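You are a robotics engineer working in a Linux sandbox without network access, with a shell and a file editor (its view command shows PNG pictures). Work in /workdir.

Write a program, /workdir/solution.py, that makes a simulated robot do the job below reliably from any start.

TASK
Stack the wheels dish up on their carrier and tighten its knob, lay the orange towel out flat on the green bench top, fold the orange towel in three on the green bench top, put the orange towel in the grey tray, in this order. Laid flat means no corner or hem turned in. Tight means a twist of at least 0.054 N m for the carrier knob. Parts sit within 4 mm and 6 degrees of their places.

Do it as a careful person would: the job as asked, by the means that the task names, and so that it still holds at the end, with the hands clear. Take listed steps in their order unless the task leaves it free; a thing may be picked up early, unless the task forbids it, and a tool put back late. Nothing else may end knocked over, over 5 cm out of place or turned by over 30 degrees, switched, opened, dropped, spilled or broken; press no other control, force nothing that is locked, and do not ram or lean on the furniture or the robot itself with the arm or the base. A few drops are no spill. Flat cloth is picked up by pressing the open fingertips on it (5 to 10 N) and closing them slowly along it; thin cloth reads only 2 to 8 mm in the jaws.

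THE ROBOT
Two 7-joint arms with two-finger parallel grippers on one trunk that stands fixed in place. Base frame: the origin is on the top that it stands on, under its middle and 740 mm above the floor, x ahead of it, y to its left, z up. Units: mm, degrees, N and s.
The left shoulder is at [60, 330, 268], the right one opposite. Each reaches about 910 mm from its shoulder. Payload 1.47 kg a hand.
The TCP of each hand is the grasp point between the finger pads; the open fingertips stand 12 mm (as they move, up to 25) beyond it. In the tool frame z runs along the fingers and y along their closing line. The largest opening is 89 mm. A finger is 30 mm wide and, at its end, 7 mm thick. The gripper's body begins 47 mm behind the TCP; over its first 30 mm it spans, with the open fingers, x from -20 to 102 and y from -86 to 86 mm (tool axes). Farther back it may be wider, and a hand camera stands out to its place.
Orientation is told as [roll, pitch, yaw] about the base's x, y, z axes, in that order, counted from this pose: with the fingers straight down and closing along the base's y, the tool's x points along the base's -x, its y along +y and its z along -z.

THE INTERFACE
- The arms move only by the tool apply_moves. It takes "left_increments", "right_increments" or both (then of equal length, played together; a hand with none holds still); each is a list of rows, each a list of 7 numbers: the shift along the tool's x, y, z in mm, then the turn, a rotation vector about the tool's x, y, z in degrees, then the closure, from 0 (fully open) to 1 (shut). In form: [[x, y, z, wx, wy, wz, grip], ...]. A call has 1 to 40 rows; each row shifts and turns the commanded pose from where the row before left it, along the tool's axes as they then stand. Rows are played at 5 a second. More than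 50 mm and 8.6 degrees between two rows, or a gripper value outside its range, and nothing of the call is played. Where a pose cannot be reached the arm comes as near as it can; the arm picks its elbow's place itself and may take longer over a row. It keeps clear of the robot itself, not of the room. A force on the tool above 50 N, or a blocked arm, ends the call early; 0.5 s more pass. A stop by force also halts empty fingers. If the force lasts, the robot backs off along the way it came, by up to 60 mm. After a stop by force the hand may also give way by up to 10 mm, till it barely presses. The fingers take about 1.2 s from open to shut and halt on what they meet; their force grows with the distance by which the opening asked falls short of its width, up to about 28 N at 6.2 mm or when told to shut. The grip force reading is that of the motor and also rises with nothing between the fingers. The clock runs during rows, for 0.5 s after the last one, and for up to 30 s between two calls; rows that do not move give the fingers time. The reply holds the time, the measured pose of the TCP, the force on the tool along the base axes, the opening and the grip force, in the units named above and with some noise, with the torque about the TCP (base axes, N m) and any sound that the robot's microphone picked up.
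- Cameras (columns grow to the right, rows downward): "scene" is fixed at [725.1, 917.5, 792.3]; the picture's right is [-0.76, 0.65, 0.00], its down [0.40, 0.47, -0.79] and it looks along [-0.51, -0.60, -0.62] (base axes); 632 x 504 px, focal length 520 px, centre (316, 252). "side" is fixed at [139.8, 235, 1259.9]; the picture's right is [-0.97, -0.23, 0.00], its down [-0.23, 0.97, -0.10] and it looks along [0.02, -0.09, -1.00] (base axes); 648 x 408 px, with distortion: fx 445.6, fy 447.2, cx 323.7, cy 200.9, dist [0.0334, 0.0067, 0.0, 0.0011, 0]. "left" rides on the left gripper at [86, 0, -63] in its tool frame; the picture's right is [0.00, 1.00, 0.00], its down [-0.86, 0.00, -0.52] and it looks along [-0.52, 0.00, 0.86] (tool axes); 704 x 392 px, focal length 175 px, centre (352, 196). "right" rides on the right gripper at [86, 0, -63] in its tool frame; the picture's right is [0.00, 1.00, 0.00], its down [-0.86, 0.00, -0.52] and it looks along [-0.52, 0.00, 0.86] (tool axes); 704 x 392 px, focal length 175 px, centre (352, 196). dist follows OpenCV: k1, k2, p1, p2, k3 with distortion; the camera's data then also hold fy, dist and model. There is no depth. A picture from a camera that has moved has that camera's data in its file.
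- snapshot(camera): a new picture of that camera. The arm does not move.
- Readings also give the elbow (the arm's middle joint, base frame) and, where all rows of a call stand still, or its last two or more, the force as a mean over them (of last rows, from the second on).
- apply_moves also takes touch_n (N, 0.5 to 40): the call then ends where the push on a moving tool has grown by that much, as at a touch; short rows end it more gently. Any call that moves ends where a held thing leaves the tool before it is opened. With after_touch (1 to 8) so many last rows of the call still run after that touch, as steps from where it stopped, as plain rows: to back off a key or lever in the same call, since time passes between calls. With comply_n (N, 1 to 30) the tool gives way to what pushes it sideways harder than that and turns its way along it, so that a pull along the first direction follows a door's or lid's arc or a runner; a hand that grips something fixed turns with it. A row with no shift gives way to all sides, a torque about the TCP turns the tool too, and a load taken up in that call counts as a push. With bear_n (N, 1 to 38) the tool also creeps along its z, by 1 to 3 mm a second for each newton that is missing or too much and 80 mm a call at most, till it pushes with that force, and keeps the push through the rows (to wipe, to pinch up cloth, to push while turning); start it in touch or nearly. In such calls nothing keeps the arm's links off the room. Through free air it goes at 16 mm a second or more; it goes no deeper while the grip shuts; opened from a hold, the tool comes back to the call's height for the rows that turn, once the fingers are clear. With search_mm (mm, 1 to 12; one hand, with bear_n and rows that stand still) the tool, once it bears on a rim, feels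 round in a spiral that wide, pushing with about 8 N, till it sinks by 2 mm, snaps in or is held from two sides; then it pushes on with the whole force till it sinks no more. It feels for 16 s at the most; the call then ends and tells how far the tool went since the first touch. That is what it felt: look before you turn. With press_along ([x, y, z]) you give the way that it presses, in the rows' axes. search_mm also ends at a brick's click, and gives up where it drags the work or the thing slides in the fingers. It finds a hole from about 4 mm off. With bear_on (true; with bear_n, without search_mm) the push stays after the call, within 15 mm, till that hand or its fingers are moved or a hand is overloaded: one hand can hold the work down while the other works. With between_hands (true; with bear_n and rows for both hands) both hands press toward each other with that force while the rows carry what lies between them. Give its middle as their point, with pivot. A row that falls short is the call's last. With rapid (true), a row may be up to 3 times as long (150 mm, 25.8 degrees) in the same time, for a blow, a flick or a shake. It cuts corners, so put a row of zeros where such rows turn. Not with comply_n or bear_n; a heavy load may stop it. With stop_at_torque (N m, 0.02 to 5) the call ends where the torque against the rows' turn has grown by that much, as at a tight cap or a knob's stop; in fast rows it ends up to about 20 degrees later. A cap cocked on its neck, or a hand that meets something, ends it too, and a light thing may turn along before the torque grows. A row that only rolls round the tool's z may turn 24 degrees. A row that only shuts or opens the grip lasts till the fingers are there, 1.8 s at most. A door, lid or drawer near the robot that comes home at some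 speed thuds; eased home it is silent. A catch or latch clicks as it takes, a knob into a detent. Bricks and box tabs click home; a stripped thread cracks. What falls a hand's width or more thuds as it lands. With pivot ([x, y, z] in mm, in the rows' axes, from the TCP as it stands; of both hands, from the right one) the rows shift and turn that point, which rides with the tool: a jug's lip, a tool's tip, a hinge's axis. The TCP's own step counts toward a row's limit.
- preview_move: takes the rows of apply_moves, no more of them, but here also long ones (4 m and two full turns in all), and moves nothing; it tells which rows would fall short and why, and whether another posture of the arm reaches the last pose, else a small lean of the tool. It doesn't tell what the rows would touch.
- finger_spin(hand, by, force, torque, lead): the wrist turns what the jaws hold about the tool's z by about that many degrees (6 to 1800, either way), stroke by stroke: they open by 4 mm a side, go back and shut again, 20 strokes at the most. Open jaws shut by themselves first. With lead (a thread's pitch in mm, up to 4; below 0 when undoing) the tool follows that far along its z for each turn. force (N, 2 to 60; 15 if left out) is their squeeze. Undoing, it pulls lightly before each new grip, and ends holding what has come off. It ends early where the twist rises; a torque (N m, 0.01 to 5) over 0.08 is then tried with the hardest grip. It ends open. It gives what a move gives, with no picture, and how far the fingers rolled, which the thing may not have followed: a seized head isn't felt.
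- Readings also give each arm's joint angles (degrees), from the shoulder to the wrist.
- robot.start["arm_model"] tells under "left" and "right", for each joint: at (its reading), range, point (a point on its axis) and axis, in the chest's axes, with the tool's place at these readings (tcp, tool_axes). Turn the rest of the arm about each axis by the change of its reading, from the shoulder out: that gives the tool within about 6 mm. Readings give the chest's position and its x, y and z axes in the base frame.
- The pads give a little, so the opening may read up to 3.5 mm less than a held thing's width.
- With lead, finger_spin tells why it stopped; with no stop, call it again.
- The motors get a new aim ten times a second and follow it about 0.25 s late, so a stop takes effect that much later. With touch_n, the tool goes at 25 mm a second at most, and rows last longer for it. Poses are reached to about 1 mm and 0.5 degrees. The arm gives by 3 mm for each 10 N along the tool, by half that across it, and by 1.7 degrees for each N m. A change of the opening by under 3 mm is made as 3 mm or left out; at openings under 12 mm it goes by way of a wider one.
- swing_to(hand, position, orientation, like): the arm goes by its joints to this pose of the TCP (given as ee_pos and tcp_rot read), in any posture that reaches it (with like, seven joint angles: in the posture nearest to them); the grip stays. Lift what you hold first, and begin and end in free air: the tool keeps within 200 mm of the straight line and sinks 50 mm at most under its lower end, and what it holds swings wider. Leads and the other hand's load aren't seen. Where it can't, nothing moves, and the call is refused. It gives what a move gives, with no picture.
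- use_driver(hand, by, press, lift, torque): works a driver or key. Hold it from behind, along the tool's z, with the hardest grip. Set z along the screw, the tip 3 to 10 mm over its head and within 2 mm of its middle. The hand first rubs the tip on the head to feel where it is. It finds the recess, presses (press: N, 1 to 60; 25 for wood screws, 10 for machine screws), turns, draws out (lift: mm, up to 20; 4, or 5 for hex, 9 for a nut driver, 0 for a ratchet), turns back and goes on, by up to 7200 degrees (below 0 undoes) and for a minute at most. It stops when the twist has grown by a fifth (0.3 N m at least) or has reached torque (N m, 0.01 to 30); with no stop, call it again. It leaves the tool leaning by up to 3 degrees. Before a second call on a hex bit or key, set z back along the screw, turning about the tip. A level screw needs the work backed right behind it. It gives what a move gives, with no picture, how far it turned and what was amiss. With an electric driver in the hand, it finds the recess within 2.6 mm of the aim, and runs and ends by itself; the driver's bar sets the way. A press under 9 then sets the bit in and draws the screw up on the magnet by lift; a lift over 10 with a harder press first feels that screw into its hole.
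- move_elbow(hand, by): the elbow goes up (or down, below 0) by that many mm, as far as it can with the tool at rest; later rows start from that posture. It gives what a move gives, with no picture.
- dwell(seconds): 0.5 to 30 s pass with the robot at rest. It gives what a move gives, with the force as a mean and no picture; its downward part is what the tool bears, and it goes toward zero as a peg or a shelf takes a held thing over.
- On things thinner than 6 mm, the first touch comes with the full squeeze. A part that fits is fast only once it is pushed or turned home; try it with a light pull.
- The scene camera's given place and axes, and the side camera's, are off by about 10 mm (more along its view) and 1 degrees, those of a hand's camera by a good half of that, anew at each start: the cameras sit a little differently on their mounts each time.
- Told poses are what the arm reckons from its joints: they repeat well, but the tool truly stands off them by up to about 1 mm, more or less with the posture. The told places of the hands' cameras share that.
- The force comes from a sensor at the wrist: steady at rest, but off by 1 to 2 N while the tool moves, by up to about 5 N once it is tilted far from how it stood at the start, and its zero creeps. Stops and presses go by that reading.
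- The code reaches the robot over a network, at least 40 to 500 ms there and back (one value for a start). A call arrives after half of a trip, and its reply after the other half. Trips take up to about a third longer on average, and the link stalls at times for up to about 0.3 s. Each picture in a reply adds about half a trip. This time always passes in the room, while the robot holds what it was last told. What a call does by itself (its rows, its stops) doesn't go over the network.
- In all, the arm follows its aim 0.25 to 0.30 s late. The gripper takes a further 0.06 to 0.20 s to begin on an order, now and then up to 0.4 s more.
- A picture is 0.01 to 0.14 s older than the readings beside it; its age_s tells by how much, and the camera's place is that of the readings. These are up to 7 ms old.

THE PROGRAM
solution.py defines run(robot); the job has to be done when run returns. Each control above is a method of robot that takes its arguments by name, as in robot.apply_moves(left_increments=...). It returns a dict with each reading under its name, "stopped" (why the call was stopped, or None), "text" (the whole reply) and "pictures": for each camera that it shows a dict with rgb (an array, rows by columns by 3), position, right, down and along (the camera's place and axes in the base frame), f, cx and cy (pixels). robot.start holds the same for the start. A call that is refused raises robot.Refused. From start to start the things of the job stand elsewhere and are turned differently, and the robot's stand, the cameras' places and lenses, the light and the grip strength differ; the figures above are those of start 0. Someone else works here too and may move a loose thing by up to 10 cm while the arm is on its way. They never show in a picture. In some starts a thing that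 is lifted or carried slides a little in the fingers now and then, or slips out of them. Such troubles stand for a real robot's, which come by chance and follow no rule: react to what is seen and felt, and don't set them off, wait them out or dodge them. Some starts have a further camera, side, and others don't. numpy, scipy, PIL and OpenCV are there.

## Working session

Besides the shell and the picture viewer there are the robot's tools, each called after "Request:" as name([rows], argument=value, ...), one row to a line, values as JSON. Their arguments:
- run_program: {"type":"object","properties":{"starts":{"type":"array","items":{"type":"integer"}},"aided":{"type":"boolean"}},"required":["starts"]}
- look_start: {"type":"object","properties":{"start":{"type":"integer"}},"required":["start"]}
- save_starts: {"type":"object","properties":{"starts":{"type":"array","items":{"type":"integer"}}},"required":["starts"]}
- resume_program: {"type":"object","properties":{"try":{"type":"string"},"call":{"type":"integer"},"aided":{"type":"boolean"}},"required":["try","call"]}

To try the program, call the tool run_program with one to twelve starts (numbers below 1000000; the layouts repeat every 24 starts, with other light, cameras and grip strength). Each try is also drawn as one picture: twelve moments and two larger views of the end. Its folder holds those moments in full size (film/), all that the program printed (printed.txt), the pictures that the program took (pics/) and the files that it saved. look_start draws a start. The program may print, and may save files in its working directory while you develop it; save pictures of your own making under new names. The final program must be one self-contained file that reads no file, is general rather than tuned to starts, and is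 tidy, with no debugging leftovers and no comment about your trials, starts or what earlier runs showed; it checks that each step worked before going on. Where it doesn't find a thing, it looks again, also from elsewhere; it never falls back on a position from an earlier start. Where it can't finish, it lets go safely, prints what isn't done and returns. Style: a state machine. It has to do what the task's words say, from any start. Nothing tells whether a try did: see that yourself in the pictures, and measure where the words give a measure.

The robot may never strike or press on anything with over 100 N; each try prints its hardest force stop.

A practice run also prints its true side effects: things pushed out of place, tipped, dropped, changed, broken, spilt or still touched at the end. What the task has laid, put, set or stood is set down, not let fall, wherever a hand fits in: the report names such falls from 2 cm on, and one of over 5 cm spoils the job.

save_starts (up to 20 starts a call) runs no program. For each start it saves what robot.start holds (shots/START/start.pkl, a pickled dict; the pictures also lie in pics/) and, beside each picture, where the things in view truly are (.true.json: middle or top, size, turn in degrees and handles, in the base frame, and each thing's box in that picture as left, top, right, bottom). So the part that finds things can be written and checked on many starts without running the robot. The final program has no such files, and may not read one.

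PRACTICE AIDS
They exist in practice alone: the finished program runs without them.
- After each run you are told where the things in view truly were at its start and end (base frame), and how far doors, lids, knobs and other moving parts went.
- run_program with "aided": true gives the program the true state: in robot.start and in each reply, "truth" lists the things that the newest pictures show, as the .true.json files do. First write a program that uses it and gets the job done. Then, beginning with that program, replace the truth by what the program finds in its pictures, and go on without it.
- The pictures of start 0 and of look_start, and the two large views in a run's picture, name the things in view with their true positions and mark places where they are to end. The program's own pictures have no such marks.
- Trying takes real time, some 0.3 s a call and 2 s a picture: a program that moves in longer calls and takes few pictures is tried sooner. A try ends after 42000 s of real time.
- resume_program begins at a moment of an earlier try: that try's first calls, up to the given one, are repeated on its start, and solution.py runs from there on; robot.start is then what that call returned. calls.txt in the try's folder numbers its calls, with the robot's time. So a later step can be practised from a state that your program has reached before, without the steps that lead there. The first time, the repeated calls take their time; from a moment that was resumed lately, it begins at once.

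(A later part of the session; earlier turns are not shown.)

```bash
cd /workdir; cat src/f_towel.py
```

```text
# --------------------------------------------------------------------------------- the towel

HEM_INSET = 12.0  # of a pinch, from the edge of the cloth
CREASE_AT = 115.0  # a third of the towel's length, less what the bends take up
STRIP_HANG = 240.0  # of the folded towel, held by one end
SCOOPS = ((10.0, 62.0), (-25.0, 52.0), (-20.0, 66.0), (20.0, 56.0), (-20.0, 58.0))  # twist and opening, tried in turn
MOST_DRAGS, FLAT_WITHIN, FOLD_SLACK = 4, 3.0, 30.0
ROUNDING = 8.5  # the bluntness that even a flat corner may show

# The two corners of a short hem, the blunter one, and by how many mm the hem misses lying flat (below 0 where it does).
Hem = namedtuple("Hem", "left right blunter flaw")


def corner_hold(corner, line):
    """A hold just inside the corner, across whichever of its sides runs more nearly along the line."""
    turn = min((wrap(bearing(arm) - line, 180.0) for arm in corner.arms), key=abs)
    return Hold(corner.point + corner.inward * (17.0 if corner.merit > 0.6 else 23.0), line + turn)


def pair_merit(outline, one, two):
    """How much two corners look like the ends of one short hem."""
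    line, apart = two.point - one.point, length(two.point - one.point)
    aimed = [max(arm @ unit(way * line) for arm in corner.arms) for corner, way in ((one, 1), (two, -1))]
    steps = (one.index - two.index) % len(outline.points)
    run = Outline.STEP * min(steps, len(outline.points) - steps)
    whole = math.exp(-((apart - TOWEL_WIDTH) / 14.0) ** 2 - ((run - apart) / 25.0) ** 2)
    return (one.merit + two.merit + 0.4 * sum(aimed) + whole
            - max(run - 290.0, 0.0) / 70.0 - max(170.0 - run, 0.0) / 50.0 - max(apart - 275.0, 0.0) / 100.0)


def ends_of(oblong):
    """The middles of the two short sides, by their bearings."""
    return {end: oblong.centre + compass(end) * oblong.length / 2 for end in (oblong.angle, oblong.angle + 180.0)}


def lift_stations(station, middle, hang):
    """Stations that draw a lying cloth up over its middle without dragging it."""
    return [np.array([*(station[:2] + part * (middle - station[:2])), z, station[3], 0.94 * station[4]])
            for part, z in ((0.0, station[2] + 35.0), (0.3, 0.55 * hang), (1.0, hang + 10.0))]


def fold_shifts(way, travel):
    """Shifts that carry a crease `travel` along the way, high enough to lift the trailing layer off the rest."""
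    return [np.array([*(compass(way) * run), z]) for run, z in (
        (5.0, 25.0), (50.0, 60.0), (110.0, 92.0), (travel - 74.0, 80.0), (travel - 39.0, 57.0), (travel - 12.0, 27.0), (travel, 8.0))]


class TowelWork:
    """The states that lay the towel out, fold it and put it in the tray."""

    def __init__(self, cell):
        self.cell, self.arms = cell, cell.arms
        self.outline = self.shape = self.clasp = self.hung_hem = None
        self.lay_side = self.lay_way = self.drag_way = 0.0
        self.drags = self.scoops = 0
        self.leeway = -15.0  # grows with each lift of the open towel: lifts crease it, till a small flaw is the lesser evil
        self.ways_tried = []  # of laying down what the hands hold
        self.spreads = []  # how much of the towel lay open at each lift by two corners
        self.flaws = []  # by how much it missed lying flat, each time since it was laid down
        self.next_hem = np.zeros(2)  # the direction of the hem by which it is best lifted
        self.hems_curl = self.was_brushed = self.was_held_lengthwise = False
        self.lies_flat = self.was_flat = self.is_pleated = self.is_stowed = False

    # Sensing.

    def see_towel(self):
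        cell = self.cell
        if cell.towel is None:
            raise Setback("the towel is not in view")
        long_way = self.shape.angle if self.shape else 0.0
        size = (TOWEL_WIDTH, TOWEL_LENGTH / 3) if self.is_pleated else (TOWEL_LENGTH, TOWEL_WIDTH)
        for z in (245.0, 300.0):
            view = cell.look_down_on(oblong_corners(Oblong(cell.towel, long_way, *size), -30.0), z)
            self.outline = Outline(view, cell.towel, cell.floor(cell.towel) + (6.0 if self.is_pleated else 2.0))
            moved = length(self.outline.box.centre - cell.towel)
            cell.towel, long_way = self.outline.box[:2]
            if self.outline.is_whole and moved < 90.0:
                break
        self.shape = self.outline.box
        cell.notice_moves(view)
        print("DEV outline", np.round([*cell.towel, *self.outline.box[1:], self.outline.area / 910.0]), self.outline.is_whole)

    def see_hem(self, way):
        """The short hem on that side, from right above it, where a raised edge does not look longer."""
        box = self.shape
        strip = Oblong(box.centre + compass(way) * box.length / 2, way, 0.0, box.width)
        outline = Outline(self.cell.look_down_on(oblong_corners(strip, -30.0), 170.0, ahead=75.0), box.centre)
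        left, right = outline.tip(way + 45.0), outline.tip(way - 45.0)
        blunter = max(outline.square_tip(way + 45.0), outline.square_tip(way - 45.0), key=lambda tip: tip.bluntness)
        flaws = (TOWEL_WIDTH - 14.0 - length(left - right), outline.shortfalls(left, right).max() - 7.0,
                 blunter.bluntness - ROUNDING, -3.0 - self.cell.clearance(resampled([left, right], 20)).min())
        print("DEV hem", round(way), np.round(flaws), round(blunter.way))
        return Hem(left, right, blunter, max(flaws))

    def spread(self):
        """The share of the towel's area that its outline covers."""
        return self.outline.area / (TOWEL_LENGTH * TOWEL_WIDTH)

    def is_spread(self):
        """Whether the towel is nearly all open, and nearly all on the free bench."""
        return (self.spread() > 0.85 and abs(self.shape.width - TOWEL_WIDTH) < 24.0
                and self.cell.clearance(self.outline.points).min() > -25.0)

    def is_flat(self):
        """Whether all four sides are full and all four corners square. If not, the worse hem is to trail or hang."""
        ahead, behind = self.see_hem(self.drag_way), self.see_hem(self.drag_way + 180.0)
        side_flaw = TOWEL_LENGTH - 14.0 - min(length(ahead.left - behind.right), length(ahead.right - behind.left))
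        self.flaws.append(max(ahead.flaw, behind.flaw, side_flaw))
        print("DEV flat", np.round([length(ahead.left - behind.right), length(ahead.right - behind.left)]), round(self.flaws[-1], 1))
        if ahead.flaw > max(behind.flaw, 0.0):
            self.drag_way += 180.0
        self.next_hem = compass(self.drag_way)
        self.hems_curl = side_flaw > max(ahead.flaw, behind.flaw) + FLAT_WITHIN
        self.hung_hem = min(ahead, behind, key=lambda hem: hem.left @ compass(self.lay_way) + hem.right @ compass(self.lay_way))
        return self.flaws[-1] < FLAT_WITHIN * (self.drags > 1) + max(self.leeway, 0.0)

    def is_folded(self):
        """Whether the outline is that of the towel folded in three."""
        box = self.outline.box
        print("DEV shape", np.round(box[2:]), round(self.outline.area / (box.length * box.width), 3))
        return (max(abs(box.length - TOWEL_WIDTH), abs(box.width - TOWEL_LENGTH / 3)) < FOLD_SLACK
                and self.outline.area > (box.length - FOLD_SLACK / 2) * (box.width - FOLD_SLACK / 2))

    def lies_in_tray(self):
        return self.cell.tray is not None and tray_outline(self.cell.tray).gap(self.outline.points).max() < 6.0

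    def may_lay_again(self):
        return any(map(self.arms.holds, HANDS)) and len(self.ways_tried) < 4

    def may_stow_again(self):
        return self.may_lay_again() and self.clasp.is_holding()

    # Planning.

    def has_creased_corner(self):
        """Whether a corner has stayed turned in though it hung from the open towel."""
        return (self.is_spread() and self.drags > 0 and self.spreads[-1:] > [0.85]
                and self.hung_hem.blunter.bluntness > ROUNDING + FLAT_WITHIN)

    def is_worth_smoothing(self):
        """Whether the towel lies open, and has no gross flaw or crease that the last drag left as it was."""
        is_stubborn = (len(self.flaws) > 1 and abs(self.flaws[-1] - self.flaws[-2]) < 6.0
                       and (self.flaws[-1] > 10.0 or self.has_creased_corner()))
        return self.is_spread() and self.drags < MOST_DRAGS and not is_stubborn and not self.was_held_lengthwise

    def stronger_remedy(self):
        return State.BRUSH_CORNER if self.has_creased_corner() and not self.was_brushed else State.LIFT_TOWEL

    def idle_lifts(self):
        """How many lifts in a row have not opened the towel any further."""
        gains = [spread > max(self.spreads[:index], default=0.0) + 0.03 for index, spread in enumerate(self.spreads)]
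        return gains[::-1].index(True)

    def corner_pairs(self):
        """(merit, clasp) for the pairs of corners that look most like the ends of a short hem."""
        corners, change = self.outline.corners(), 0.2 + 0.3 * min(self.idle_lifts() + len(self.flaws), 2)
        pairs = sorted(((pair_merit(self.outline, one, two) + change * self.next_hem @ unit(one.point + two.point - 2 * self.cell.towel),
                         one, two) for one, two in product(corners, corners)
                        if length(one.point - two.point) > 140.0 and abs(wrap(bearing(one.point - two.point) - 90.0)) < 100.0),
                       key=lambda pair: -pair[0])
        for merit, one, two in pairs[:5]:
            line = bearing(one.point - two.point)
            yield merit, plan_clasp(self.cell, {"left": corner_hold(one, line), "right": corner_hold(two, line)})

    def long_sides(self):
        """(merit, clasp) for the long sides. One that is turned in runs less straight, and falls open if it hangs."""
        box, outline = self.shape, self.outline
        for way in (box.angle + 90.0, box.angle - 90.0):
            bend = outline.shortfalls(outline.tip(way + 45.0), outline.tip(way - 45.0))[2:-2].std()
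            for clasp in self.hem_clasps(Oblong(box.centre, way, box.width, box.length), way + 180.0, 16.0, (25.0, 45.0)):
                yield 5.0 + 0.8 * self.next_hem @ compass(way) - 0.3 * min(bend, 4.0), clasp

    def choose_clasp(self):
        """A short hem; a long side where that has not helped; a single corner where nothing else has."""
        cell, idle, spread = self.cell, self.idle_lifts(), self.spread()
        options = [(0.5 * corner.merit, plan_clasp(cell, {hand: corner_hold(corner, bearing(corner.inward) + 90.0)}))
                   for corner in self.outline.corners() for hand in HANDS]
        options += [(-0.5, plan_clasp(cell, {hand: Hold(cell.towel, 90.0)})) for hand in HANDS]
        if idle < (2 if spread < 0.65 else 7):
            options += self.corner_pairs()
        if idle in (1, 2, 5) and 0.65 < spread < 0.94 and self.shape.length > TOWEL_LENGTH - 36.0:
            options += self.long_sides()
        print("DEV corners", idle, [(round(merit, 1), round(clasp.score)) for merit, clasp in options if len(clasp.holds) == 2])
        return max(options, key=lambda pair: pair[0] + 0.012 * pair[1].score + 0.03 * min(pair[1].score + 35.0, 0.0))[1]

    def inside_hem(self, point, inward, inset):
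        """The point on the line through the given one that lies `inset` inside the outline."""
        line = point + np.outer(np.arange(-20.0, 45.0), compass(inward))
        return next((place for place in line if self.outline.depth(place) >= 0.0), point) + inset * compass(inward)

    def hem_clasps(self, box, inward, inset, margins, onward=()):
        """Two-handed clasps of the hem from which `inward` leads over the cloth, each margin in from its ends."""
        middle = box.centre - compass(inward) * box.length / 2
        for hem in (hem for hem in (wrap(inward + 90.0), wrap(inward - 90.0)) if abs(wrap(hem - 90.0)) < 110.0):
            for margin in margins:
                ends = {hand: middle + SIDE[hand] * compass(hem) * (box.width / 2 - margin) for hand in HANDS}
                clasp = plan_clasp(self.cell, {hand: Hold(self.inside_hem(ends[hand], inward, inset), hem) for hand in HANDS}, onward)
                clasp.score -= 0.3 * (margin - margins[0])
                yield clasp

    def free_run(self, box, way, most):
        """How far, up to `most`, the towel can move this way and stay clear of things."""
        hem, runs = resampled(oblong_corners(box._replace(angle=way))[:2], 20), np.arange(5.0, most + 1.0, 5.0)
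        least = min(14.0, self.cell.clearance(hem).min() - 3.0)
        clear = self.cell.clearance(hem + runs[:, None, None] * compass(way)).min(1) > least
        return runs[np.logical_and.accumulate(clear)].max(initial=0.0)

    def doubt_of(self, way):
        """What speaks against laying the towel down along a way that has failed."""
        return 60.0 * sum(abs(wrap(way - tried)) < 15.0 for tried in self.ways_tried)

    def lay_options(self, site):
        """(merit, way, stations) for laying the hanging towel on the site, best with room to drag it back."""
        hem, span = self.clasp.station[3:]
        ends = hem + wrap(site.angle + 90.0 - hem, 180.0) + np.array([-180.0, 0.0, 180.0])
        for end in ends[(np.abs(wrap(ends - 90.0)) < 112.0) & (np.abs(ends - hem) <= 180.0)] if span else ends:
            for merit, way in ((0.0, end + self.lay_side), (-40.0, end - self.lay_side)):
                for beyond in {0.0, self.free_run(site, way, 45.0 - self.free_run(site, way + 180.0, 25.0))}:
                    lay = lay_stations(site.centre + beyond * compass(way), way, end, span, site.length)
                    stations = [*approach(self.clasp, self.clasp.station, lay[0], site.length), *lay]
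                    ease = self.clasp.plan(stations)[0]
                    yield merit + 0.2 * beyond + ease + 2.0 * min(ease + 8.0, 0.0) - self.doubt_of(way), way, stations

    def choose_lay(self):
        """(site, way, stations); a poorer site is weighed only while it could still win."""
        size = (TOWEL_WIDTH, TOWEL_LENGTH) if self.was_held_lengthwise else (TOWEL_LENGTH, TOWEL_WIDTH)
        best = (-math.inf,)
        for score, site in sorted(lay_sites(self.cell, *size), key=lambda pair: -pair[0]):
            if score - 8.0 > best[0]:
                merit, way, stations = max(self.lay_options(site), key=lambda option: option[0])
                best = max(best, (score + merit, site, way, stations), key=lambda option: option[0])
        return best[1:]

    def drag_option(self, way):
        """(run, clasp) for drawing the towel along this way by the hem on that side."""
        clasp = max(self.hem_clasps(self.shape, way + 180.0, 30.0, (30.0, 50.0)), key=lambda clasp: clasp.score)
        return clasp.slide_range(way, self.free_run(self.shape, way, 45.0)) * (clasp.score > -70.0), clasp

    def scoop_options(self, edges):
        """Every way to scoop at these edges, each given under its bearing from the strip."""
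        return [Scoop(self.cell, hand, edges[end], end, side, *SCOOPS[self.scoops % len(SCOOPS)])
                for hand, end, side in product(HANDS, edges, (-1.0, 1.0))]

    def stow_option(self, scoop, start, way):
        """(merit, stations to the tray, stations into it) for laying the hanging strip down along this way.

        Its tail is drawn over the tray's rim, which keeps it from tucking under. The fingertips stay
        just off the tray's floor, which they would drag along.
        """
        cell, way = self.cell, way - scoop.skew
        ahead = azimuth(scoop.hand, cell.tray.centre) - scoop.to_hem[scoop.hand]
        lay = lay_stations(cell.tray.centre + 7.0 * compass(way), way, ahead + wrap(way - ahead), 0.0, TOWEL_WIDTH, scoop.gathered, 56.0)
        lay[:, 2] += np.where(lay[:, 2] > 20.0, TRAY_HEIGHT, TRAY_FLOOR + 2.0)
        lay = np.insert(lay, -1, raised(lay[-1], 7.0), axis=0)
        there = [*approach(scoop, start, lay[0], STRIP_HANG), raised(lay[0], 20.0)]
        cramped = (0.1 * max(-cell.bench.margin(lay[0]), 0.0) + 0.5 * max(110.0 - length(lay[0, :2] - cell.carrier), 0.0)
                   + 0.25 * max(115.0 - min(post.gap(lay[0]) for post in TRUNK + PEDESTALS), 0.0))
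        return scoop.plan([start, *there, *lay])[0] - cramped - 0.02 * abs(lay[0, 3] - start[3]), there, lay

    def stow_way(self, scoop):
        """(merit, way) of the better direction in which to lay the strip into the tray."""
        start, angle = lift_stations(scoop.station, self.shape.centre, STRIP_HANG)[-1], self.cell.tray.angle
        return max((self.stow_option(scoop, start, way)[0] - self.doubt_of(way), way) for way in (angle, angle + 180.0))

    # States.

    def check_towel(self):
        self.see_towel()
        self.is_pleated = self.is_pleated and self.is_folded()
        self.is_stowed, self.ways_tried = self.is_pleated and self.lies_in_tray(), []
        if self.is_pleated:
            return State.DONE if self.is_stowed else State.SCOOP_TOWEL
        self.drag_way += wrap(self.shape.angle - self.drag_way, 180.0)
        self.lies_flat = self.is_spread() and self.is_flat()
        if self.lies_flat and self.drags:
            return State.FOLD_TOWEL
        return State.SMOOTH_TOWEL if self.is_worth_smoothing() else self.stronger_remedy()

    def lift_towel(self):
        """Lift the towel by its corners and let it hang out. It is to land the same side up, unless its
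        hems curl up or brushing has not reached a corner, which is then tucked under."""
        flip = self.is_spread() and self.drags and (self.hems_curl or self.was_brushed and self.has_creased_corner())
        print("DEV flip" * bool(flip) or "DEV")
        self.leeway += self.is_spread() * (12.0 if self.was_flat else 3.0)
        has_collapsed = self.spread() < max(self.spreads, default=0.0) - 0.2
        self.spreads = self.spreads * (not has_collapsed) + [self.spread()]
        clasp = self.clasp = self.choose_clasp()
        self.spreads *= len(clasp.holds) == 2
        side = wrap(bearing(clasp.station[:2] - self.cell.towel) - clasp.station[3])
        self.lay_side = math.copysign(90.0, -side if flip else side)
        if not clasp.take(self.outline):
            return State.CHECK_TOWEL
        clasp.carry(lift_stations(clasp.station, self.cell.towel, TOWEL_LENGTH))
        if len(clasp.holds) == 2:
            clasp.stretch()
        if not clasp.is_holding():
            raise Setback("the towel slipped out")
        return State.LAY_TOWEL

    def regain_towel(self):
        """Go on from where the hands stand; one that has lost its grip opens and goes to wait at the side."""
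        for hand in self.clasp.holds:
            if not self.arms.holds(hand):
                self.arms.grip(hand, PINCH_OPENING)
        self.clasp = self.clasp.remaining()
        if len(self.clasp.holds) == 1:
            self.cell.go(self.clasp.poses)
        return State.LAY_TOWEL

    def lay_towel(self):
        """Lay the hanging towel down on a free place."""
        self.was_held_lengthwise = self.clasp.station[4] > TOWEL_WIDTH
        site, way, stations = self.choose_lay()
        self.ways_tried.append(way)
        print("DEV site", np.round([*site.centre, site.angle, self.clasp.station[4]]))
        print("DEV side", "same" if abs(way - stations[-1][3] - self.lay_side) < 1 else "flip", round(way))
        self.clasp.carry(stations)
        self.clasp.let_go()
        self.cell.towel, self.shape, self.next_hem = site.centre, site, compass(way + 180.0)
        self.lay_way, self.drag_way, self.drags, self.was_brushed, self.flaws = way, way + 180.0, 0, False, []
        return State.CHECK_TOWEL

    def smooth_towel(self):
        """Draw the towel along the bench by one hem, under the fingertips, so that the rest pulls straight."""
        way = self.drag_way
        run, clasp = self.drag_option(way)
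        if run < 25.0 and not self.lies_flat and self.drag_option(way + 180.0)[0] > run:
            way += 180.0
            run, clasp = self.drag_option(way)
        print("DEV drag", round(way), run, round(clasp.score))
        self.drags += 1
        if run < 15.0:
            return State.FOLD_TOWEL if self.lies_flat else self.stronger_remedy()
        if clasp.press(self.outline, 16.0, 4.5):
            clasp.slide(run * compass(way))
        return State.CHECK_TOWEL

    def brush_corner(self):
        """Brush outward over a corner that is turned in, with one hand's shut fingers."""
        corner, outward, bluntness = self.hung_hem.blunter
        run = bluntness + 20.0
        hold = Hold(corner - (bluntness + run) * compass(outward), outward + 90.0)
        clasp = max((plan_clasp(self.cell, {hand: hold}, [run * compass(outward)]) for hand in HANDS), key=lambda clasp: clasp.score)
        self.was_brushed = True
        print("DEV brush", corner.round(), round(bluntness), round(clasp.score), clasp.slide_range(outward, run + 5.0))
        if clasp.score > -70.0 and clasp.slide_range(outward, run + 5.0) >= run and clasp.press(self.outline, 0.0, 3.0):
            clasp.brush(run * compass(outward))
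        return State.CHECK_TOWEL

    def fold_towel(self):
        """Pinch up a crease a third of the way along and carry it to the far hem, which pleats the towel in three."""
        shape, options, self.scoops = self.shape, [], 0
        self.was_flat = self.was_flat or self.flaws[-1] < FLAT_WITHIN
        for way in (shape.angle, shape.angle + 180.0):
            strip = Oblong(shape.centre + compass(way) * TOWEL_LENGTH / 3, way + 90.0, TOWEL_WIDTH, TOWEL_LENGTH / 3)
            in_reach = max(scoop.score for scoop in self.scoop_options(ends_of(strip)))
            shifts = fold_shifts(way, shape.length - CREASE_AT - 12.0)
            for clasp in self.hem_clasps(shape, way, CREASE_AT, (25.0, 45.0, 60.0), shifts[2::2]):
                clasp.wrists, stations = Clasp.UNTWISTED, [shifted(clasp.station, by) for by in shifts]
                options.append((clasp.score + clasp.plan(stations)[0] + 0.5 * in_reach, clasp, stations, strip))
        _, clasp, stations, strip = max(options, key=lambda option: option[0])
        print("DEV fold", round(strip.angle - 90), round(clasp.score), round(clasp.station[4]))
        if clasp.take(self.outline):
            clasp.carry(stations, step=16.0)
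            clasp.let_go()
            self.cell.towel, self.shape, self.is_pleated = strip.centre, strip, True
            self.leeway = max(self.leeway, 0.0)
        return State.CHECK_TOWEL

    def scoop_towel(self):
        """Take the folded towel by one end and let it hang."""
        cell, shape = self.cell, self.shape
        if not self.scoops:
            cell.look_at_tray()
        edges = {end: self.inside_hem(edge, end + 180.0, 0.0) for end, edge in ends_of(shape).items()}
        scoop = self.clasp = max(self.scoop_options(edges), key=lambda scoop: scoop.score + self.stow_way(scoop)[0])
        print("DEV stow", scoop.hand, round(scoop.station[3]), round(scoop.score), np.round(self.stow_way(scoop)))
        self.scoops += 1
        if not scoop.take(self.outline):
            return State.CHECK_TOWEL
        high = lift_stations(scoop.station, shape.centre, STRIP_HANG)[1:]
        scoop.go_on_from_here()
        scoop.carry(high, step=24.0)
        if not scoop.is_holding():
            raise Setback("a layer of the towel slipped out")
        return State.STOW_TOWEL

    def stow_towel(self):
        """Bring the hanging strip to the tray, see that the tray is still there, and lay the strip into it."""
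        cell, scoop = self.cell, self.clasp
        scoop.go_on_from_here()
        way = self.stow_way(scoop)[1]
        self.ways_tried.append(way)
        scoop.carry(self.stow_option(scoop, scoop.station, way)[1])
        cell.notice_moves(cell.look(scoop.hand))
        way += wrap(cell.tray.angle - way, 180.0)
        scoop.carry(self.stow_option(scoop, scoop.station, way)[2], step=20.0)
        scoop.let_go(lean=scoop.poses[scoop.hand][4:])
        cell.towel = cell.tray.centre
        return State.CHECK_TRAY

    def check_tray(self):
        cell = self.cell
        self.outline = Outline(cell.look_at_tray(), cell.towel, TRAY_FLOOR + 6.0)
        self.is_stowed = self.is_folded() and self.lies_in_tray()
        print("DEV outline", np.round([*self.outline.box.centre, *self.outline.box[1:], self.outline.area / 910.0]), self.is_stowed)
        return State.DONE if self.is_stowed else State.CHECK_TOWEL
```

```bash
cd /workdir; cat src/e_cloth.py; cat src/z_run.py
```

```text
# ---------------------------------------------------------------------------- handling cloth

TIP = (0.0, 0.0, tip_length(0.0))
PINCH_OPENING, PINCH_FORCE = 34.0, 6.5
GIVE = 0.3  # of the arm, in mm for each N
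FIRM_PINCH = 1.8  # in the jaws; with less, they have only the tip of a bend, which slips out
SCOOP_TRIAL = (25.0, 65.0)  # how far a scooped end is drawn back and up, to see that it all comes along

# Where a hand pinches the cloth, and the bearing of the hem there, from the right hand to the left.
Hold = namedtuple("Hold", "point hem")

# A station is [x, y, z, bearing, span]: the middle between the fingertips that hold a hem, the
# bearing from the right hand to the left, and their distance, which is 0 for a single hand.


def pinch_options(hand, hold, floor, blocks, onward):
    """The best poses, with their scores, in which the fingers stand on the cloth and close across its hem.

    The hand is to have room there, above there, and after each of the `onward` shifts.
    """
    side, twist, tilt = (grid.ravel() for grid in np.meshgrid(
        (0.0, 180.0), np.arange(-60.0, 61.0, 15.0), np.arange(-30.0, 31.0, 7.5)))
    ahead = azimuth(hand, hold.point)
    heading = ahead + wrap(hold.hem + 90.0 - 90.0 * SIDE[hand] + side + twist - ahead)
    edge = TIP + np.outer(np.sign(tilt), (9.0, 0.0, 0.0))
    poses = pose_holding(at_height(hold.point, floor), edge, heading, compass(heading) * tilt[:, None])
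    rooms = Body(hand, np.stack([poses, raised(poses, 60.0), *(shifted(poses, by) for by in onward)]), PINCH_OPENING).room(blocks)
    scores = (np.minimum(rooms[:2].min(0) - 15.0, 0.0) + 10.0 * np.minimum(rooms[:2].min(0) - 3.0, 0.0)
              + 0.5 * np.minimum(rooms.min(0), 0.0) - 0.2 * np.abs(twist) - 0.4 * np.abs(tilt) - side / 45.0)
    best = np.argsort(-scores)[:30]
    return poses[best], scores[best]


def pinch_doubt(cell, point):
    """What speaks against a pinch here: the bench's edge, a rigid thing between the jaws, earlier misses."""
    straddled = PINCH_OPENING / 2 + 8.0 - min((block.gap(point) for block in cell.blocks()), default=math.inf)
    return 2.0 * max(18.0 - cell.bench.margin(point), 0.0) + 300.0 * (straddled > 0.0) + 15.0 * cell.misses_at(point) ** 2


def plan_clasp(cell, holds, onward=()):
    """The best clasp for these holds; its score is 0 at best."""
    options = {hand: pinch_options(hand, hold, cell.floor(hold.point), cell.blocks(), onward) for hand, hold in holds.items()}
    doubt = sum(pinch_doubt(cell, hold.point) for hold in holds.values())
    if len(holds) == 1:
        (hand, (poses, scores)), = options.items()
        return Clasp(cell, holds, {hand: poses[0]}, scores[0] - doubt)
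    (left, left_scores), (right, right_scores) = options["left"], options["right"]
    gaps = Body("left", left[:, None], PINCH_OPENING).gap_to(Body("right", right[None], PINCH_OPENING))
    scores = left_scores[:, None] + right_scores + 2.0 * np.minimum(gaps + 8.0, 0.0)
    row, column = np.unravel_index(scores.argmax(), scores.shape)
    return Clasp(cell, holds, {"left": left[row], "right": right[column]}, scores.max() - doubt)


def cheapest_chain(costs, options, start):
    """The index of one option for each step, so that their costs and the changes between them are least."""
    changes = 0.004 * length(options[:, None] - options) ** 2
    total, came_from = costs[0] + 0.004 * length(options - start) ** 2, []
    for cost in costs[1:]:
        sums = total[:, None] + changes
        came_from.append(sums.argmin(0))
        total = sums.min(0) + cost
    chain = [total.argmin()]
    for links in reversed(came_from):
        chain.append(links[chain[-1]])
    return chain[::-1]


def closely_spaced(stations, step=45.0):
    """The stations after the first, with more between those that lie far apart."""
    stations = np.asarray(stations, float)
    counts = np.ceil(np.abs(np.diff(stations, axis=0) * [1, 1, 1, 3, 0.5]).max(1) / step + 1e-6).astype(int)
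    return np.concatenate([resampled(stations[index:index + 2], count + 1)[1:] for index, count in enumerate(counts)])


class Clasp:
    """One hand or both holding a hem."""

    WRISTS = np.array([(twist, x, y) for twist in range(-75, 76, 25) for x in range(-48, 49, 12)
                       for y in range(-48, 49, 12) if math.hypot(x, y) < 55], float)
    UNTWISTED = WRISTS[WRISTS[:, 0] == 0.0]
    LEAST_SPAN = WRIST_SPAN[0]

    def __init__(self, cell, holds, poses, score=0.0):
        self.cell, self.arms, self.holds, self.poses, self.score = cell, cell.arms, holds, dict(poses), score
        self.wrists = self.WRISTS  # the twists and leans to choose from while carrying
        tips = np.array([point_on(poses[hand], TIP) for hand in HANDS if hand in poses])
        line = tips[0, :2] - tips[-1, :2]
        hem = bearing(line) if len(holds) == 2 else next(iter(holds.values())).hem
        self.station = np.array([*tips.mean(0), hem, length(line)])
        self.to_hem = {hand: poses[hand][3] - hem - wrap(hold.hem - hem) for hand, hold in holds.items()}

    def plan(self, stations):
        """(score, path of each hand) through the stations, with the wrists turned aside no more than needed."""
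        stations = closely_spaced([self.station, *stations])
        steps, twists, leans = np.arange(len(stations)), self.wrists[:, 0], self.wrists[:, 1:]
        unease = 0.05 * np.abs(twists) + (0.06 + 0.3 * (stations[:, 2:3] < 40.0)) * length(leans)
        poses, bodies, rooms, paths, scores = {}, {}, {}, {}, {}
        for hand in self.holds:
            tips = stations[:, :3] + np.pad(SIDE[hand] * stations[:, 4:] / 2 * compass(stations[:, 3]), ((0, 0), (0, 1)))
            poses[hand] = pose_holding(tips[:, None], TIP, stations[:, 3:4] + self.to_hem[hand] + twists, leans)
            bodies[hand] = Body(hand, poses[hand], PINCH_OPENING)
            rooms[hand] = np.minimum(bodies[hand].room(self.cell.blocks()), bodies[hand].span - self.LEAST_SPAN)
        for hand in (2 * list(self.holds))[:2 * len(self.holds) - 1]:
            room, start = rooms[hand], self.poses[hand][3:] - (self.station[3] + self.to_hem[hand], 0.0, 0.0)
            if OTHER[hand] in paths:
                other = Body(OTHER[hand], paths[OTHER[hand]][:, None], PINCH_OPENING)
                room = np.minimum(room, bodies[hand].gap_to(other) + 10.0)
            chain = cheapest_chain(unease + np.maximum(12.0 - room, 0.0), self.wrists, start)
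            paths[hand] = poses[hand][steps, chain]
            scores[hand] = min(room[steps, chain].min() - 8.0, 0.0) - unease[steps, chain].mean()
        return sum(scores.values()), paths

    def carry(self, stations, step=28.0):
        score, paths = self.plan(stations)
        print("DEV carry", round(score, 1), np.round(stations[-1]))
        if score < -70.0:
            raise Setback("there is no clear way for the towel")
        if len(paths) == 1:
            self.cell.make_way(*next(iter(paths.items())))
        stopped = self.arms.follow(paths, step=step)
        if stopped or any(length(self.arms.pose(hand) - path[-1]) > 22.0 for hand, path in paths.items()):
            raise Setback(stopped or "an arm fell short with the towel")
        self.station, self.poses = np.array(stations[-1], float), {hand: path[-1] for hand, path in paths.items()}

    def shift(self, *shifts, **how):
        """Move the hands alike, by each of the shifts from where they are."""
        return self.arms.follow({hand: [shifted(self.arms.aim[hand], by) for by in shifts] for hand in self.holds}, **how)

    def is_holding(self):
        return all(self.arms.holds(hand) for hand in self.holds)

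    def press(self, outline, opening, force):
        """Set the fingertips on the cloth; tell whether it still lay there."""
        cell, arms, misses = self.cell, self.arms, self.cell.missed_pinches
        cell.missed_pinches = misses + [hold.point for hold in self.holds.values()]  # until the hands have got there
        cell.go({hand: raised(pose, 60.0) for hand, pose in self.poses.items()}, opening=opening)
        hand = next(iter(self.holds))
        if not outline.is_still_in(cell.look(hand), self.holds[hand].point):
            return False
        arms.aim.update({hand: arms.pose(hand) for hand in self.holds})
        stopped = arms.follow({hand: [raised(pose, 24.0), pose] for hand, pose in self.poses.items()}, step=(18.0, 4.0))
        if stopped:
            raise Setback(stopped)
        self.bear_down(force)
        cell.missed_pinches = misses
        print("DEV pinch", [pose.round() for pose in self.poses.values()])
        return True

    def bear_down(self, force):
        arms = self.arms
        for _ in range(5):
            lack = {hand: force - arms.force(hand)[2] for hand in self.holds}
            if max(map(abs, lack.values())) < 2.0:
                break
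            arms.follow({hand: [raised(arms.aim[hand], -GIVE * lack[hand])] for hand in self.holds})

    def take(self, outline):
        """Press the open fingertips on the cloth and close them; tell whether every hand has it firmly."""
        if not self.press(outline, PINCH_OPENING, PINCH_FORCE):
            return False
        self.shift(*[(0.0, 0.0)] * 5, opening=[*np.linspace(PINCH_OPENING, 14.0, 4)[1:], 0.0, 0.0])
        print("DEV widths", [self.arms.width(hand) for hand in self.holds])
        misses = [hold.point for hand, hold in self.holds.items() if self.arms.width(hand) < FIRM_PINCH]
        if misses:
            self.cell.missed_pinches += misses
            self.let_go()
        return not misses

    def slide_range(self, way, most):
        """How far, up to `most`, the hands have room to slide this way."""
        runs = np.arange(0.0, most + 1.0, 5.0)
        shifts = np.pad(np.outer(runs, compass(way)), ((0, 0), (0, 4)))
        room = np.min([Body(hand, pose + shifts, 16.0).room(self.cell.blocks()) for hand, pose in self.poses.items()], axis=0)
        return runs[np.logical_and.accumulate(room >= min(room[0], 3.0))].max()

    def slide(self, by):
        """Slide the fingertips along the bench, parting a little, and lift them off."""
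        apart = 4.0 * compass(self.station[3])
        goals = {hand: [shifted(self.arms.aim[hand], by + SIDE[hand] * apart)] for hand in self.holds}
        self.arms.follow(goals, step=5.0, touch_n=20.0)
        self.shift((0.0, 0.0), (0.0, 0.0, 70.0), step=20.0)

    def brush(self, by):
        """Skim the fingertips over the cloth, which turns a raised flap over, and press its crease flat."""
        clear = 1.5 + GIVE * max(self.arms.force(hand)[2] for hand in self.holds)
        self.shift((0.0, 0.0, clear), (*by, clear), (*by, 0.0), step=4.0)
        self.bear_down(6.0)
        self.arms.rest(2.0)
        self.shift((0.0, 0.0, 35.0), (0.0, 0.0, 70.0), opening=[0.0, PINCH_OPENING], step=20.0)

    def stretch(self):
        """Part the hands until the hem between them is just taut."""
        arms, outward = self.arms, compass(self.station[3]) / 2
        arms.follow({hand: [shifted(arms.aim[hand], SIDE[hand] * outward * (TOWEL_LENGTH - self.station[4]))] for hand in HANDS},
                    step=3.0, touch_n=2.0)
        self.poses = dict(arms.aim)
        self.station[4] = length(point_on(self.poses["left"], TIP) - point_on(self.poses["right"], TIP)) - 4.0

    def let_go(self):
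        self.shift((0.0, 0.0), (0.0, 0.0), (0.0, 0.0, 70.0), opening=PINCH_OPENING, step=25.0)

    def remaining(self):
        """The clasp of those hands that still hold the cloth, as they stand now."""
        arms = self.arms
        poses = {hand: arms.aim[hand] for hand in self.holds if arms.holds(hand)}
        return Clasp(self.cell, {hand: Hold(pose[:2], pose[3] - self.to_hem[hand]) for hand, pose in poses.items()}, poses)


class Scoop(Clasp):
    """One hand taking all layers at the end of a folded strip: the inner finger pins them down, and the
    outer one sweeps in along the bench from beyond their edge."""

    WRISTS = Clasp.UNTWISTED
    LEAST_SPAN = WRIST_SPAN[0] + 65.0  # sweeping the end out again may bring the wrist that much nearer
    ALL_LAYERS = (5.2, 8.7)  # in the jaws; with more, a loop props them and the lower layers fall out
    SETTLING = (0.55, 1.0)  # by which the jaws close further once the layers hang; beyond that, one has slipped out

    def __init__(self, cell, hand, edge, end, side, twist, opening):
        """`end` is the bearing from the strip to its `edge`; `side` tells which finger is the inner one."""
        self.hand, self.edge, self.side, self.opening, outward = hand, edge, side, opening, compass(end + twist)
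        self.skew = 0.42 * twist - 3.0  # the strip lands askew: by its weave, and as a twisted scoop ends off its middle
        self.step_down = 2.8 if cell.floor(edge) else 4.0  # to the outer fingertip, which must not drag the tray
        beyond = edge + (4.0 + 15.0 * abs(compass(twist)[1])) * compass(end)
        pin = at_height(beyond - opening * outward, cell.floor(edge) + 3.0)
        self.gathered = (edge - pin[:2]) @ compass(end)
        heading = azimuth(hand, pin) + wrap(end + twist - 90.0 * side - azimuth(hand, pin))
        pose = pose_holding(pin, self.inner_tip(opening), heading, self.dip(opening) * outward)
        room = Body(hand, np.stack([pose, raised(pose, 60.0)]), opening).room(cell.blocks()).min()
        score = min(room - 15.0, 0.0) + 10.0 * min(room - 3.0, cell.bench.margin(beyond) - 18.0, 0.0)
        super().__init__(cell, {hand: Hold(edge, end)}, {hand: pose}, score - 15.0 * cell.misses_at(edge) ** 2)
        self.station[:3] = pin

    def inner_tip(self, opening):
        return 0.0, self.side * opening / 2, tip_length(opening)

    def dip(self, opening):
        """The lean that keeps the outer fingertip on the bench while the inner one stands on the layers."""
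        return min(math.degrees(self.step_down / (opening + 7.0)), 8.0)

    def sweep(self, openings, lean=(0.0, 0.0)):
        """Move the jaws through these openings with the inner fingertip at rest."""
        aim = self.arms.aim[self.hand]
        pin, outward = point_on(aim, self.inner_tip(max(self.arms.opening[self.hand], 7.0))), compass(aim[3] + 90.0 * self.side)
        poses = [pose_holding(pin, self.inner_tip(width), aim[3], lean + self.dip(width) * outward) for width in np.maximum(openings, 7.0)]
        self.arms.move(self.hand, *poses, opening=openings)

    def is_holding(self):
        return self.arms.holds(self.hand) and self.ALL_LAYERS[0] < self.arms.width(self.hand) < self.ALL_LAYERS[1]

    def take(self, outline):
        """Scoop the end up and lift it a little; put it back unless all its layers come along."""
        if not self.press(outline, self.opening, 7.0):
            return False
        self.sweep([*np.arange(self.opening - 4.0, 13.0, -4.0), 0.0, 0.0])
        shut = self.poses[self.hand] = self.arms.aim[self.hand]
        width = self.arms.width(self.hand)
        print("DEV scoop", self.arms.width(self.hand))
        if self.is_holding() and width > self.ALL_LAYERS[0] + self.SETTLING[0]:
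            self.shift((*(-SCOOP_TRIAL[0] * compass(self.station[3])), SCOOP_TRIAL[1]), step=16.0)
            print("DEV scoop", self.arms.width(self.hand))
            if self.is_holding() and width - self.arms.width(self.hand) < self.SETTLING[1] and not self.left_a_layer():
                return True
        self.arms.move(self.hand, raised(shut, 2.0), step=16.0)
        self.let_go(self.opening + 8.0)
        return False

    def go_on_from_here(self):
        pose = self.poses[self.hand] = self.arms.aim[self.hand]
        self.station = np.array([*point_on(pose, TIP), pose[3] - self.to_hem[self.hand], 0.0])

    def left_a_layer(self):
        """Whether cloth still lies on the bench where the lifted end was."""
        view = self.cell.look(self.hand)
        places = self.edge + turned(level_grid((-14.0, -40.0), (-5.0, 41.0), 4.0, 0.0).reshape(-1, 3)[:, :2], self.station[3])
        points = np.column_stack([places, np.full(len(places), self.cell.floor(self.edge))])
        print("DEV left", view.sample(view.towel_mask(), points, 0.0).mean().round(2), self.cell.robot.n)
        return view.sample(view.towel_mask(), points, 0.0).mean() > 0.8

    def let_go(self, opening=54.0, lean=(0.0, 0.0)):
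        """Sweep the gathered end out flat again and lift the fingers off."""
        self.sweep([*np.arange(16.0, opening, 8.0), opening], lean)
        self.shift((0.0, 0.0, 70.0), step=25.0)


def lay_stations(centre, way, hem, span, hang, gathered=27.0, drag=24.0):
    """Stations that lay a hanging cloth down round the centre, the hands going the given way.

    So much of its length is `gathered` in the jaws, and by `drag` it is drawn along once it lies.
    """
    profile = np.array([(0.0, 1.08, drag + 36.0), (0.0, 1.01, drag + 30.0), (0.21, 0.9, drag), (0.36, 0.8, drag), (0.6, 0.6, drag),
                        (0.78, 0.42, drag), (0.93, 0.18, drag), (1.0, 0.06, 24.0), (1.0, 0.012, 0.0)])
    laid, hanging, still_to_drag = profile.T
    places = centre + np.outer(laid * (hang - gathered) - still_to_drag - hang / 2, compass(way))
    return np.column_stack([places, hanging * (hang - gathered), np.broadcast_to((hem, span), places.shape)])


def approach(clasp, start, goal, hang):
    """Stations that bring a hanging cloth from one station to above another, clear of tray and carrier.
    A single hand goes round its shoulder, at a distance that keeps the elbow off the wall."""
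    stations = resampled([start, goal], 9)
    if len(clasp.holds) == 1:
        hand, = clasp.holds
        angle, reach = resampled([(azimuth(hand, end), length(end[:2] - SHOULDER[hand][:2])) for end in (start, goal)], 9).T
        stations[1:-1, :2] = (SHOULDER[hand][:2] + compass(angle) * np.maximum(reach, 330.0)[:, None])[1:-1]
    near = [Block(station[:2], 0.0, 0.0, (station[4] / 2 + 45.0, 45.0), station[3]).gap(clasp.cell.carrier) < WHEEL_RADIUS
            for station in stations]
    stations[1:-1, 2] = hang + np.where(np.convolve(near, np.ones(5), "same")[1:-1] > 0, STACK_TOP, TRAY_HEIGHT)
    climb = stations[1, 2] - start[2]
    return [raised(start, climb / 2)] * int(climb > 20.0) + list(stations[1:-1:2])


def lay_sites(cell, hang, span):
    """(score, site): the best free place to lay the towel in each of three ranges of directions,
    clear of things and with its corners in easy reach."""
    pitch, sites = 5.0, []
    grid = level_grid((-50.0, -560.0), (600.0, 620.0), pitch, 0.0)[..., :2]
    clearance, around = cell.clearance(grid).astype(np.float32), level_grid((-210, -210), (211, 211), pitch, 0.0)
    for angle in np.arange(-80.0, 81.0, 5.0):
        shape = Block((0.0, 0.0), 0.0, 0.0, (hang / 2, span / 2), angle).gap(around) < pitch / 2
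        free = cv2.erode(clearance, shape.astype(np.uint8), borderValue=-100.0)
        score = (0.6 * np.minimum(free, 50.0) + 2.5 * np.minimum(free, 18.0) - 0.1 * abs(angle)
                 - 0.01 * length(grid - cell.towel) - 0.003 * np.maximum(np.abs(grid[..., 1]) - 270.0, 0.0) ** 2)
        for hand, corner in zip(2 * HANDS, oblong_corners(Oblong(0.0, angle, hang, span), 15.0)):
            own, other, trunk, carrier = (length(grid + corner - place[:2]) for place in (
                SHOULDER[hand], SHOULDER[OTHER[hand]], np.zeros(2), cell.carrier))
            strains = (260.0 - own, own - 620.0, 240.0 - other, 170.0 - trunk, 150.0 - carrier)
            score -= 0.003 * sum(np.maximum(strain, 0.0) ** 2 for strain in strains)
        sites.append((score.max(), Oblong(grid.reshape(-1, 2)[score.argmax()], angle, hang, span)))
    return [max(sites[first:first + 11], key=lambda site: site[0]) for first in (0, 11, 22)]


# ----------------------------------------------------------------------------- state machine

TIME_LIMIT = 4500.0  # s; then the robot gives up
MOST_VISITS = {State.FREE_HANDS: 20, State.RETRIEVE_WHEEL: 10, State.SET_ASIDE: 14, State.TURN_OVER: 14, State.TAKE_OFF_WHEEL: 6, State.TIGHTEN_KNOB: 6,
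               State.LIFT_TOWEL: 36, State.LAY_TOWEL: 60, State.SMOOTH_TOWEL: 60, State.SCOOP_TOWEL: 30, State.CHECK_TOWEL: 150}
TAKING_HOLD = (State.LIFT_TOWEL, State.SMOOTH_TOWEL, State.BRUSH_CORNER, State.FOLD_TOWEL, State.SCOOP_TOWEL)


class Job:
    def __init__(self, robot):
        self.robot, self.cell = robot, Cell(robot)
        self.carrier, self.towel = CarrierWork(self.cell), TowelWork(self.cell)
        self.handlers = {
            State.SURVEY: self.survey,
            State.CHECK_CARRIER: self.carrier.check_carrier,
            State.RETRIEVE_WHEEL: self.carrier.retrieve_wheel,
            State.PICK_PART: self.carrier.pick_part,
            State.TURN_OVER: self.carrier.turn_over,
            State.SET_ASIDE: self.carrier.set_aside,
            State.BRING_OVER_ROD: self.carrier.bring_over_rod,
            State.THREAD_WHEEL: self.carrier.thread_wheel,
            State.TAKE_OFF_WHEEL: self.carrier.take_off_wheel,
            State.START_KNOB: self.carrier.start_knob,
            State.TIGHTEN_KNOB: self.carrier.tighten_knob,
            State.CHECK_TOWEL: self.towel.check_towel,
            State.LIFT_TOWEL: self.towel.lift_towel,
            State.REGAIN_TOWEL: self.towel.regain_towel,
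            State.LAY_TOWEL: self.towel.lay_towel,
            State.SMOOTH_TOWEL: self.towel.smooth_towel,
            State.BRUSH_CORNER: self.towel.brush_corner,
            State.FOLD_TOWEL: self.towel.fold_towel,
            State.SCOOP_TOWEL: self.towel.scoop_towel,
            State.STOW_TOWEL: self.towel.stow_towel,
            State.CHECK_TRAY: self.towel.check_tray,
            State.FREE_HANDS: self.free_hands,
        }

    def survey(self):
        self.cell.survey()
        if self.cell.carrier is None:
            raise Setback("the carrier is not in view")
        return State.CHECK_TOWEL if self.carrier.knob_is_tight else State.CHECK_CARRIER

    def free_hands(self):
        self.cell.free_hands()
        return State.SURVEY

    def step(self, state):
        """Run one state and return the next."""
        try:
            return self.handlers[state]()
        except (Setback, self.robot.Refused) as trouble:
            print(f"{state.name}: {trouble}")
            return self.recovery(state, trouble)

    def recovery(self, state, trouble):
        """The state that follows a setback."""
        if state is State.BRING_OVER_ROD and self.carrier.holds_part():
            return State.SET_ASIDE
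        if state in (State.LIFT_TOWEL, State.LAY_TOWEL) and self.towel.may_lay_again():
            return State.REGAIN_TOWEL
        if state in (State.SCOOP_TOWEL, State.STOW_TOWEL) and self.towel.may_stow_again():
            return State.STOW_TOWEL
        if state in TAKING_HOLD and isinstance(trouble, NoWay):
            return State.CHECK_TOWEL
        return State.FREE_HANDS

    def undone(self):
        steps = {"stack the wheels": self.cell.stacked == WHEEL_COUNT, "tighten the knob": self.carrier.knob_is_tight,
                 "lay the towel out flat": self.towel.was_flat, "fold the towel in three": self.towel.is_pleated,
                 "put the towel in the tray": self.towel.is_stowed}
        return [step for step, done in steps.items() if not done]

    def run(self):
        state, visits = State.SURVEY, Counter()
        while (state is not State.DONE and visits[state] < MOST_VISITS.get(state, 40)
               and (self.cell.arms.reading["clock"] < TIME_LIMIT or any(map(self.cell.arms.holds, HANDS)))):
            visits[state] += 1
            print("DEV", state.name, self.robot.n, self.cell.arms.reading["clock"], self.cell.stacked, self.cell.carrier)
            if state is State.CHECK_TOWEL and visits[state] == 1: print("DEV mounts", {h: m.round(3).tolist() for h, m in self.cell.hand_eye.mount.items()})
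            state = self.step(state)
        try:
            self.cell.free_hands()
            self.cell.park()
        except (Setback, self.robot.Refused) as trouble:
            print(f"The arms are not parked: {trouble}")
        print("Not done: " + ", ".join(self.undone()) if self.undone() else "The job is done.")


def run(robot):
    Job(robot).run()
```

```bash
cd /workdir; cat dev/liftstat.py; ls runs 2>/dev/null | tail -3; ls | head -30
```

```text
"""liftstat.py globs: what lifts of the open towel brought"""
import sys,re,glob,numpy as np
rows=[]
for run in sorted(sum((glob.glob('/workdir/runs/'+g) for g in sys.argv[1:]),[])):
    try: L=open(run+'/log.txt').read().split('\n')
    except OSError: continue
    cyc=[dict(flaws=[],sp=[],drags=[],turn=False,side=None,span=None,n=0,brush=False,hems=[],sides=[])]
    for l in L:
        w=re.sub(r'[\[\],]',' ',l).split()
        if len(w)<2 or w[0]!='DEV': continue
        k=w[1]; c=cyc[-1]
        if k=='LIFT_TOWEL': cyc.append(dict(flaws=[],sp=[],drags=[],turn=False,side=None,span=None,n=int(w[2]),brush=False,hems=[],sides=[]))
        elif k=='FOLD_TOWEL': c['fold']=True
        elif c.get('fold'): continue
        elif k=='flip': c['turn']=True
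        elif k=='side': c['side']=w[2]
        elif k=='site': c['span']=float(w[5])
        elif k=='flat': c['flaws'].append(float(w[4])); c['sides'].append((float(w[2]),float(w[3])))
        elif k=='outline': c['sp'].append(float(w[7]))
        elif k=='drag': c['drags'].append(float(w[3]))
        elif k=='brush': c['brush']=True
    for i,(a,b) in enumerate(zip(cyc,cyc[1:])):
        if a['flaws'] and b['span'] and b['sp'] and not a.get('fold'):
            flipped=b['turn']!=(b['side']=='flip')
            rows.append((run[-12:].replace('_start','/'),b['n'],i,b['turn'],flipped,b['span'],a['flaws'][-1],a['brush'],[d for d in a['drags']],min(b['flaws']) if b['flaws'] else 99,b['sp'][-1],b['drags']))
for fl in (False,True):
  for lw in (False,True):
    R=[r for r in rows if r[4]==fl and (r[5]>254)==lw]
    if not R: continue
    print('flipped' if fl else 'same','lengthwise' if lw else 'short hem',len(R),'flat after',sum(r[9]<3 for r in R),'under 8',sum(r[9]<8 for r in R),'over 25',sum(r[9]>25 for r in R))
    print('   ',' '.join('%d%s>%d'%(r[6],'b'*r[7],r[9]) for r in sorted(R,key=lambda r:r[6])))
for i in range(1,10):
    R=[r for r in rows if r[2]==i and r[5]<=254]
    print(i,[(sum(r[9]<3 for r in R if r[4]==fl),sum(1 for r in R if r[4]==fl)) for fl in (False,True)],end='; ')
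print()
if __import__('os').environ.get('V'):
    for r in rows:
        if not r[4] and r[5]<=254 and r[9]>=3: print(r[0].strip('/'),'#%d'%r[1],'i%d'%r[2],'L%d'%(int(r[0].split('/')[-1])%24),'%d%s'%(r[6],'b'*r[7]),[int(d) for d in r[8]],'> s%d'%r[5],int(r[9]),[int(d) for d in r[11]],end=' ; ')
040_start328
040_start330
040_start331
__pycache__
dev
pics
runs
shots
solution.py
src
start0
tmp
```

```bash
cd /workdir; python3 dev/liftstat.py '03[0-9]_*' '040_*' | cut -c1-600; ls runs | grep -c .; python3 dev/tale.py 040 305 316 | cut -c1-2500
```

```text
same short hem 72 flat after 26 under 8 36 over 25 13
    0>99 0>0 2>1 4>2 4b>3 5>0 5>-1 5>-3 5>6 6>5 6>5 6>8 6>4 7>11 8>6 9>8 10>8 10>8 10>15 10>99 11>6 11>0 11>3 11>-1 12>28 13>99 13>10 14>12 15>6 16>10 17>0 17>99 18>0 18>13 19>5 19>-2 20>13 20>-4 21>21 21>99 21>22 21>1 21>21 21>-3 21>-1 21>20 22>-2 22>0 22>23 23>23 23>-1 23>-2 23>22 23>31 24>34 24>-2 24>13 24>-1 25>23 26>20 27>99 27>20 28>0 34>54 40>0 41>0 42>-4 47>9 49>48 49>-1 50>99 52>99
same lengthwise 5 flat after 1 under 8 1 over 25 2
    9>0 23>9 26>28 41>9 54>99
flipped short hem 38 flat after 5 under 8 14 over 25 13
    -1>2 3>5 3>3 4>-3 4b>38 5b>16 5b>-3 5>1 5>15 6b>5 6>16 8b>49 10>99 10>10 10>5 11>49 13b>51 13b>20 13>5 14>2 15>9 15>5 17b>4 19>33 20>15 20>15 22>23 24>3 24>99 27>54 28b>34 33>36 36>70 38>8 49b>62 67b>12 69>3 91>99
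flipped lengthwise 7 flat after 0 under 8 0 over 25 5
    16>21 23>26 33b>27 41b>40 49>24 49>50 83>52
1 [(15, 15), (0, 4)]; 2 [(3, 4), (1, 4)]; 3 [(2, 5), (0, 2)]; 4 [(1, 3), (0, 4)]; 5 [(2, 5), (1, 2)]; 6 [(0, 7), (0, 1)]; 7 [(0, 1), (1, 3)]; 8 [(0, 2), (0, 3)]; 9 [(2, 4), (0, 3)]; 
214
305 {BRING_OVER_ROD: the wheel slipped out} {BRING_OVER_ROD: stopped in row 14 (left hand): the held thing left the} {BRING_OVER_ROD: stopped in row 10 (left hand): the held thing left the} {BRING_OVER_ROD: stopped in row 13 (left hand): the held thing left the} @511.4 35 |#278 {LIFT_TOWEL: stopped in row 6 (right hand): the held thing left the too} REGAIN s0 62 |#296 s231 87 (63) d15 92 (50) d15 93 (41) d15 94 (34) d10 |#383 TURN s220 89 (41) d25 89 (41) BRUSH15 89 (48) d40 90 (36) d20 89 (41) |#448 TURN s297 90 (40) |#468 {LIFT_TOWEL: there is no clear way for the arm} 89 (38) |#480 miss 89 (20) |#492 s229 94 (17) d45 97 (8) d45 97 (7) d45 97 (6) d45 97 (7) |#588 TURN s232 96 (23) d45 96 (16) d45 97 (19) |#641 s222 95 (19) d35 98 (14) BRUSH22 98 (13) |#709 TURN s227 91 (24) d45 91 (21) |#741 TURN s226 98 (20) d45 98 (16) |#775 miss 95 (27) d45 98 (17) FOLD#804 34 277x124 SC#816 w10.1 33 270x125 SC#829 w4.1 33 276x124 SC#841 w6.5 w6.5 STOW#849 264x131 33 {Not done: lay the towel out flat}
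316 @283.8 31 |#140 s174 63 |#158 s236 63 |#170 s326 93 (7) |#210 s217 93 (13) d25 95 (11) |#257 TURN s213 87 (55) d15 88 (50) |#289 TURN s307 86 (51) |#316 s227 73 |#342 miss 70 |#355 s233 63 |#370 one s0 35 |#388 s191 30 |#405 30 |#414 onemiss 32 |#424 32 |#434 s212 63 |#452 s195 86 (34) d45 92 (21) d15 94 (20) |#506 TURN s229 91 (37) d45 93 (34) BRUSH13 93 (34) |#567 TURN s317 88 (27) |#596 s244 80 |#610 s250 80 |#625 s224 89 (72) d25 92 (29) d15 93 (7) FOLD#696 33 262x118 SC#707 w10.4 32 258x119 SC#722 w6.5 w5.9 {SCOOP_TOWEL: a layer of the towel slipped out} 13 134x112 |#749 miss 13 |#761 14 |#774 one s0 25 |#795 {LIFT_TOWEL: the left arm fell short of its goal} 25 |#810 s128 27 |#828 one s0 33 |#845 s193 33 |#865 s204 36 |#891 one s0 25 |#904 s159 36 |#922 s168 74 |#934 s263 77 |#954 s179 70 |#967 s219 94 (13) d45 95 (14) |#997 s227 92 (12) d45 84 {Not done: lay the towel out flat, fold the towel in three, put the tow}
```

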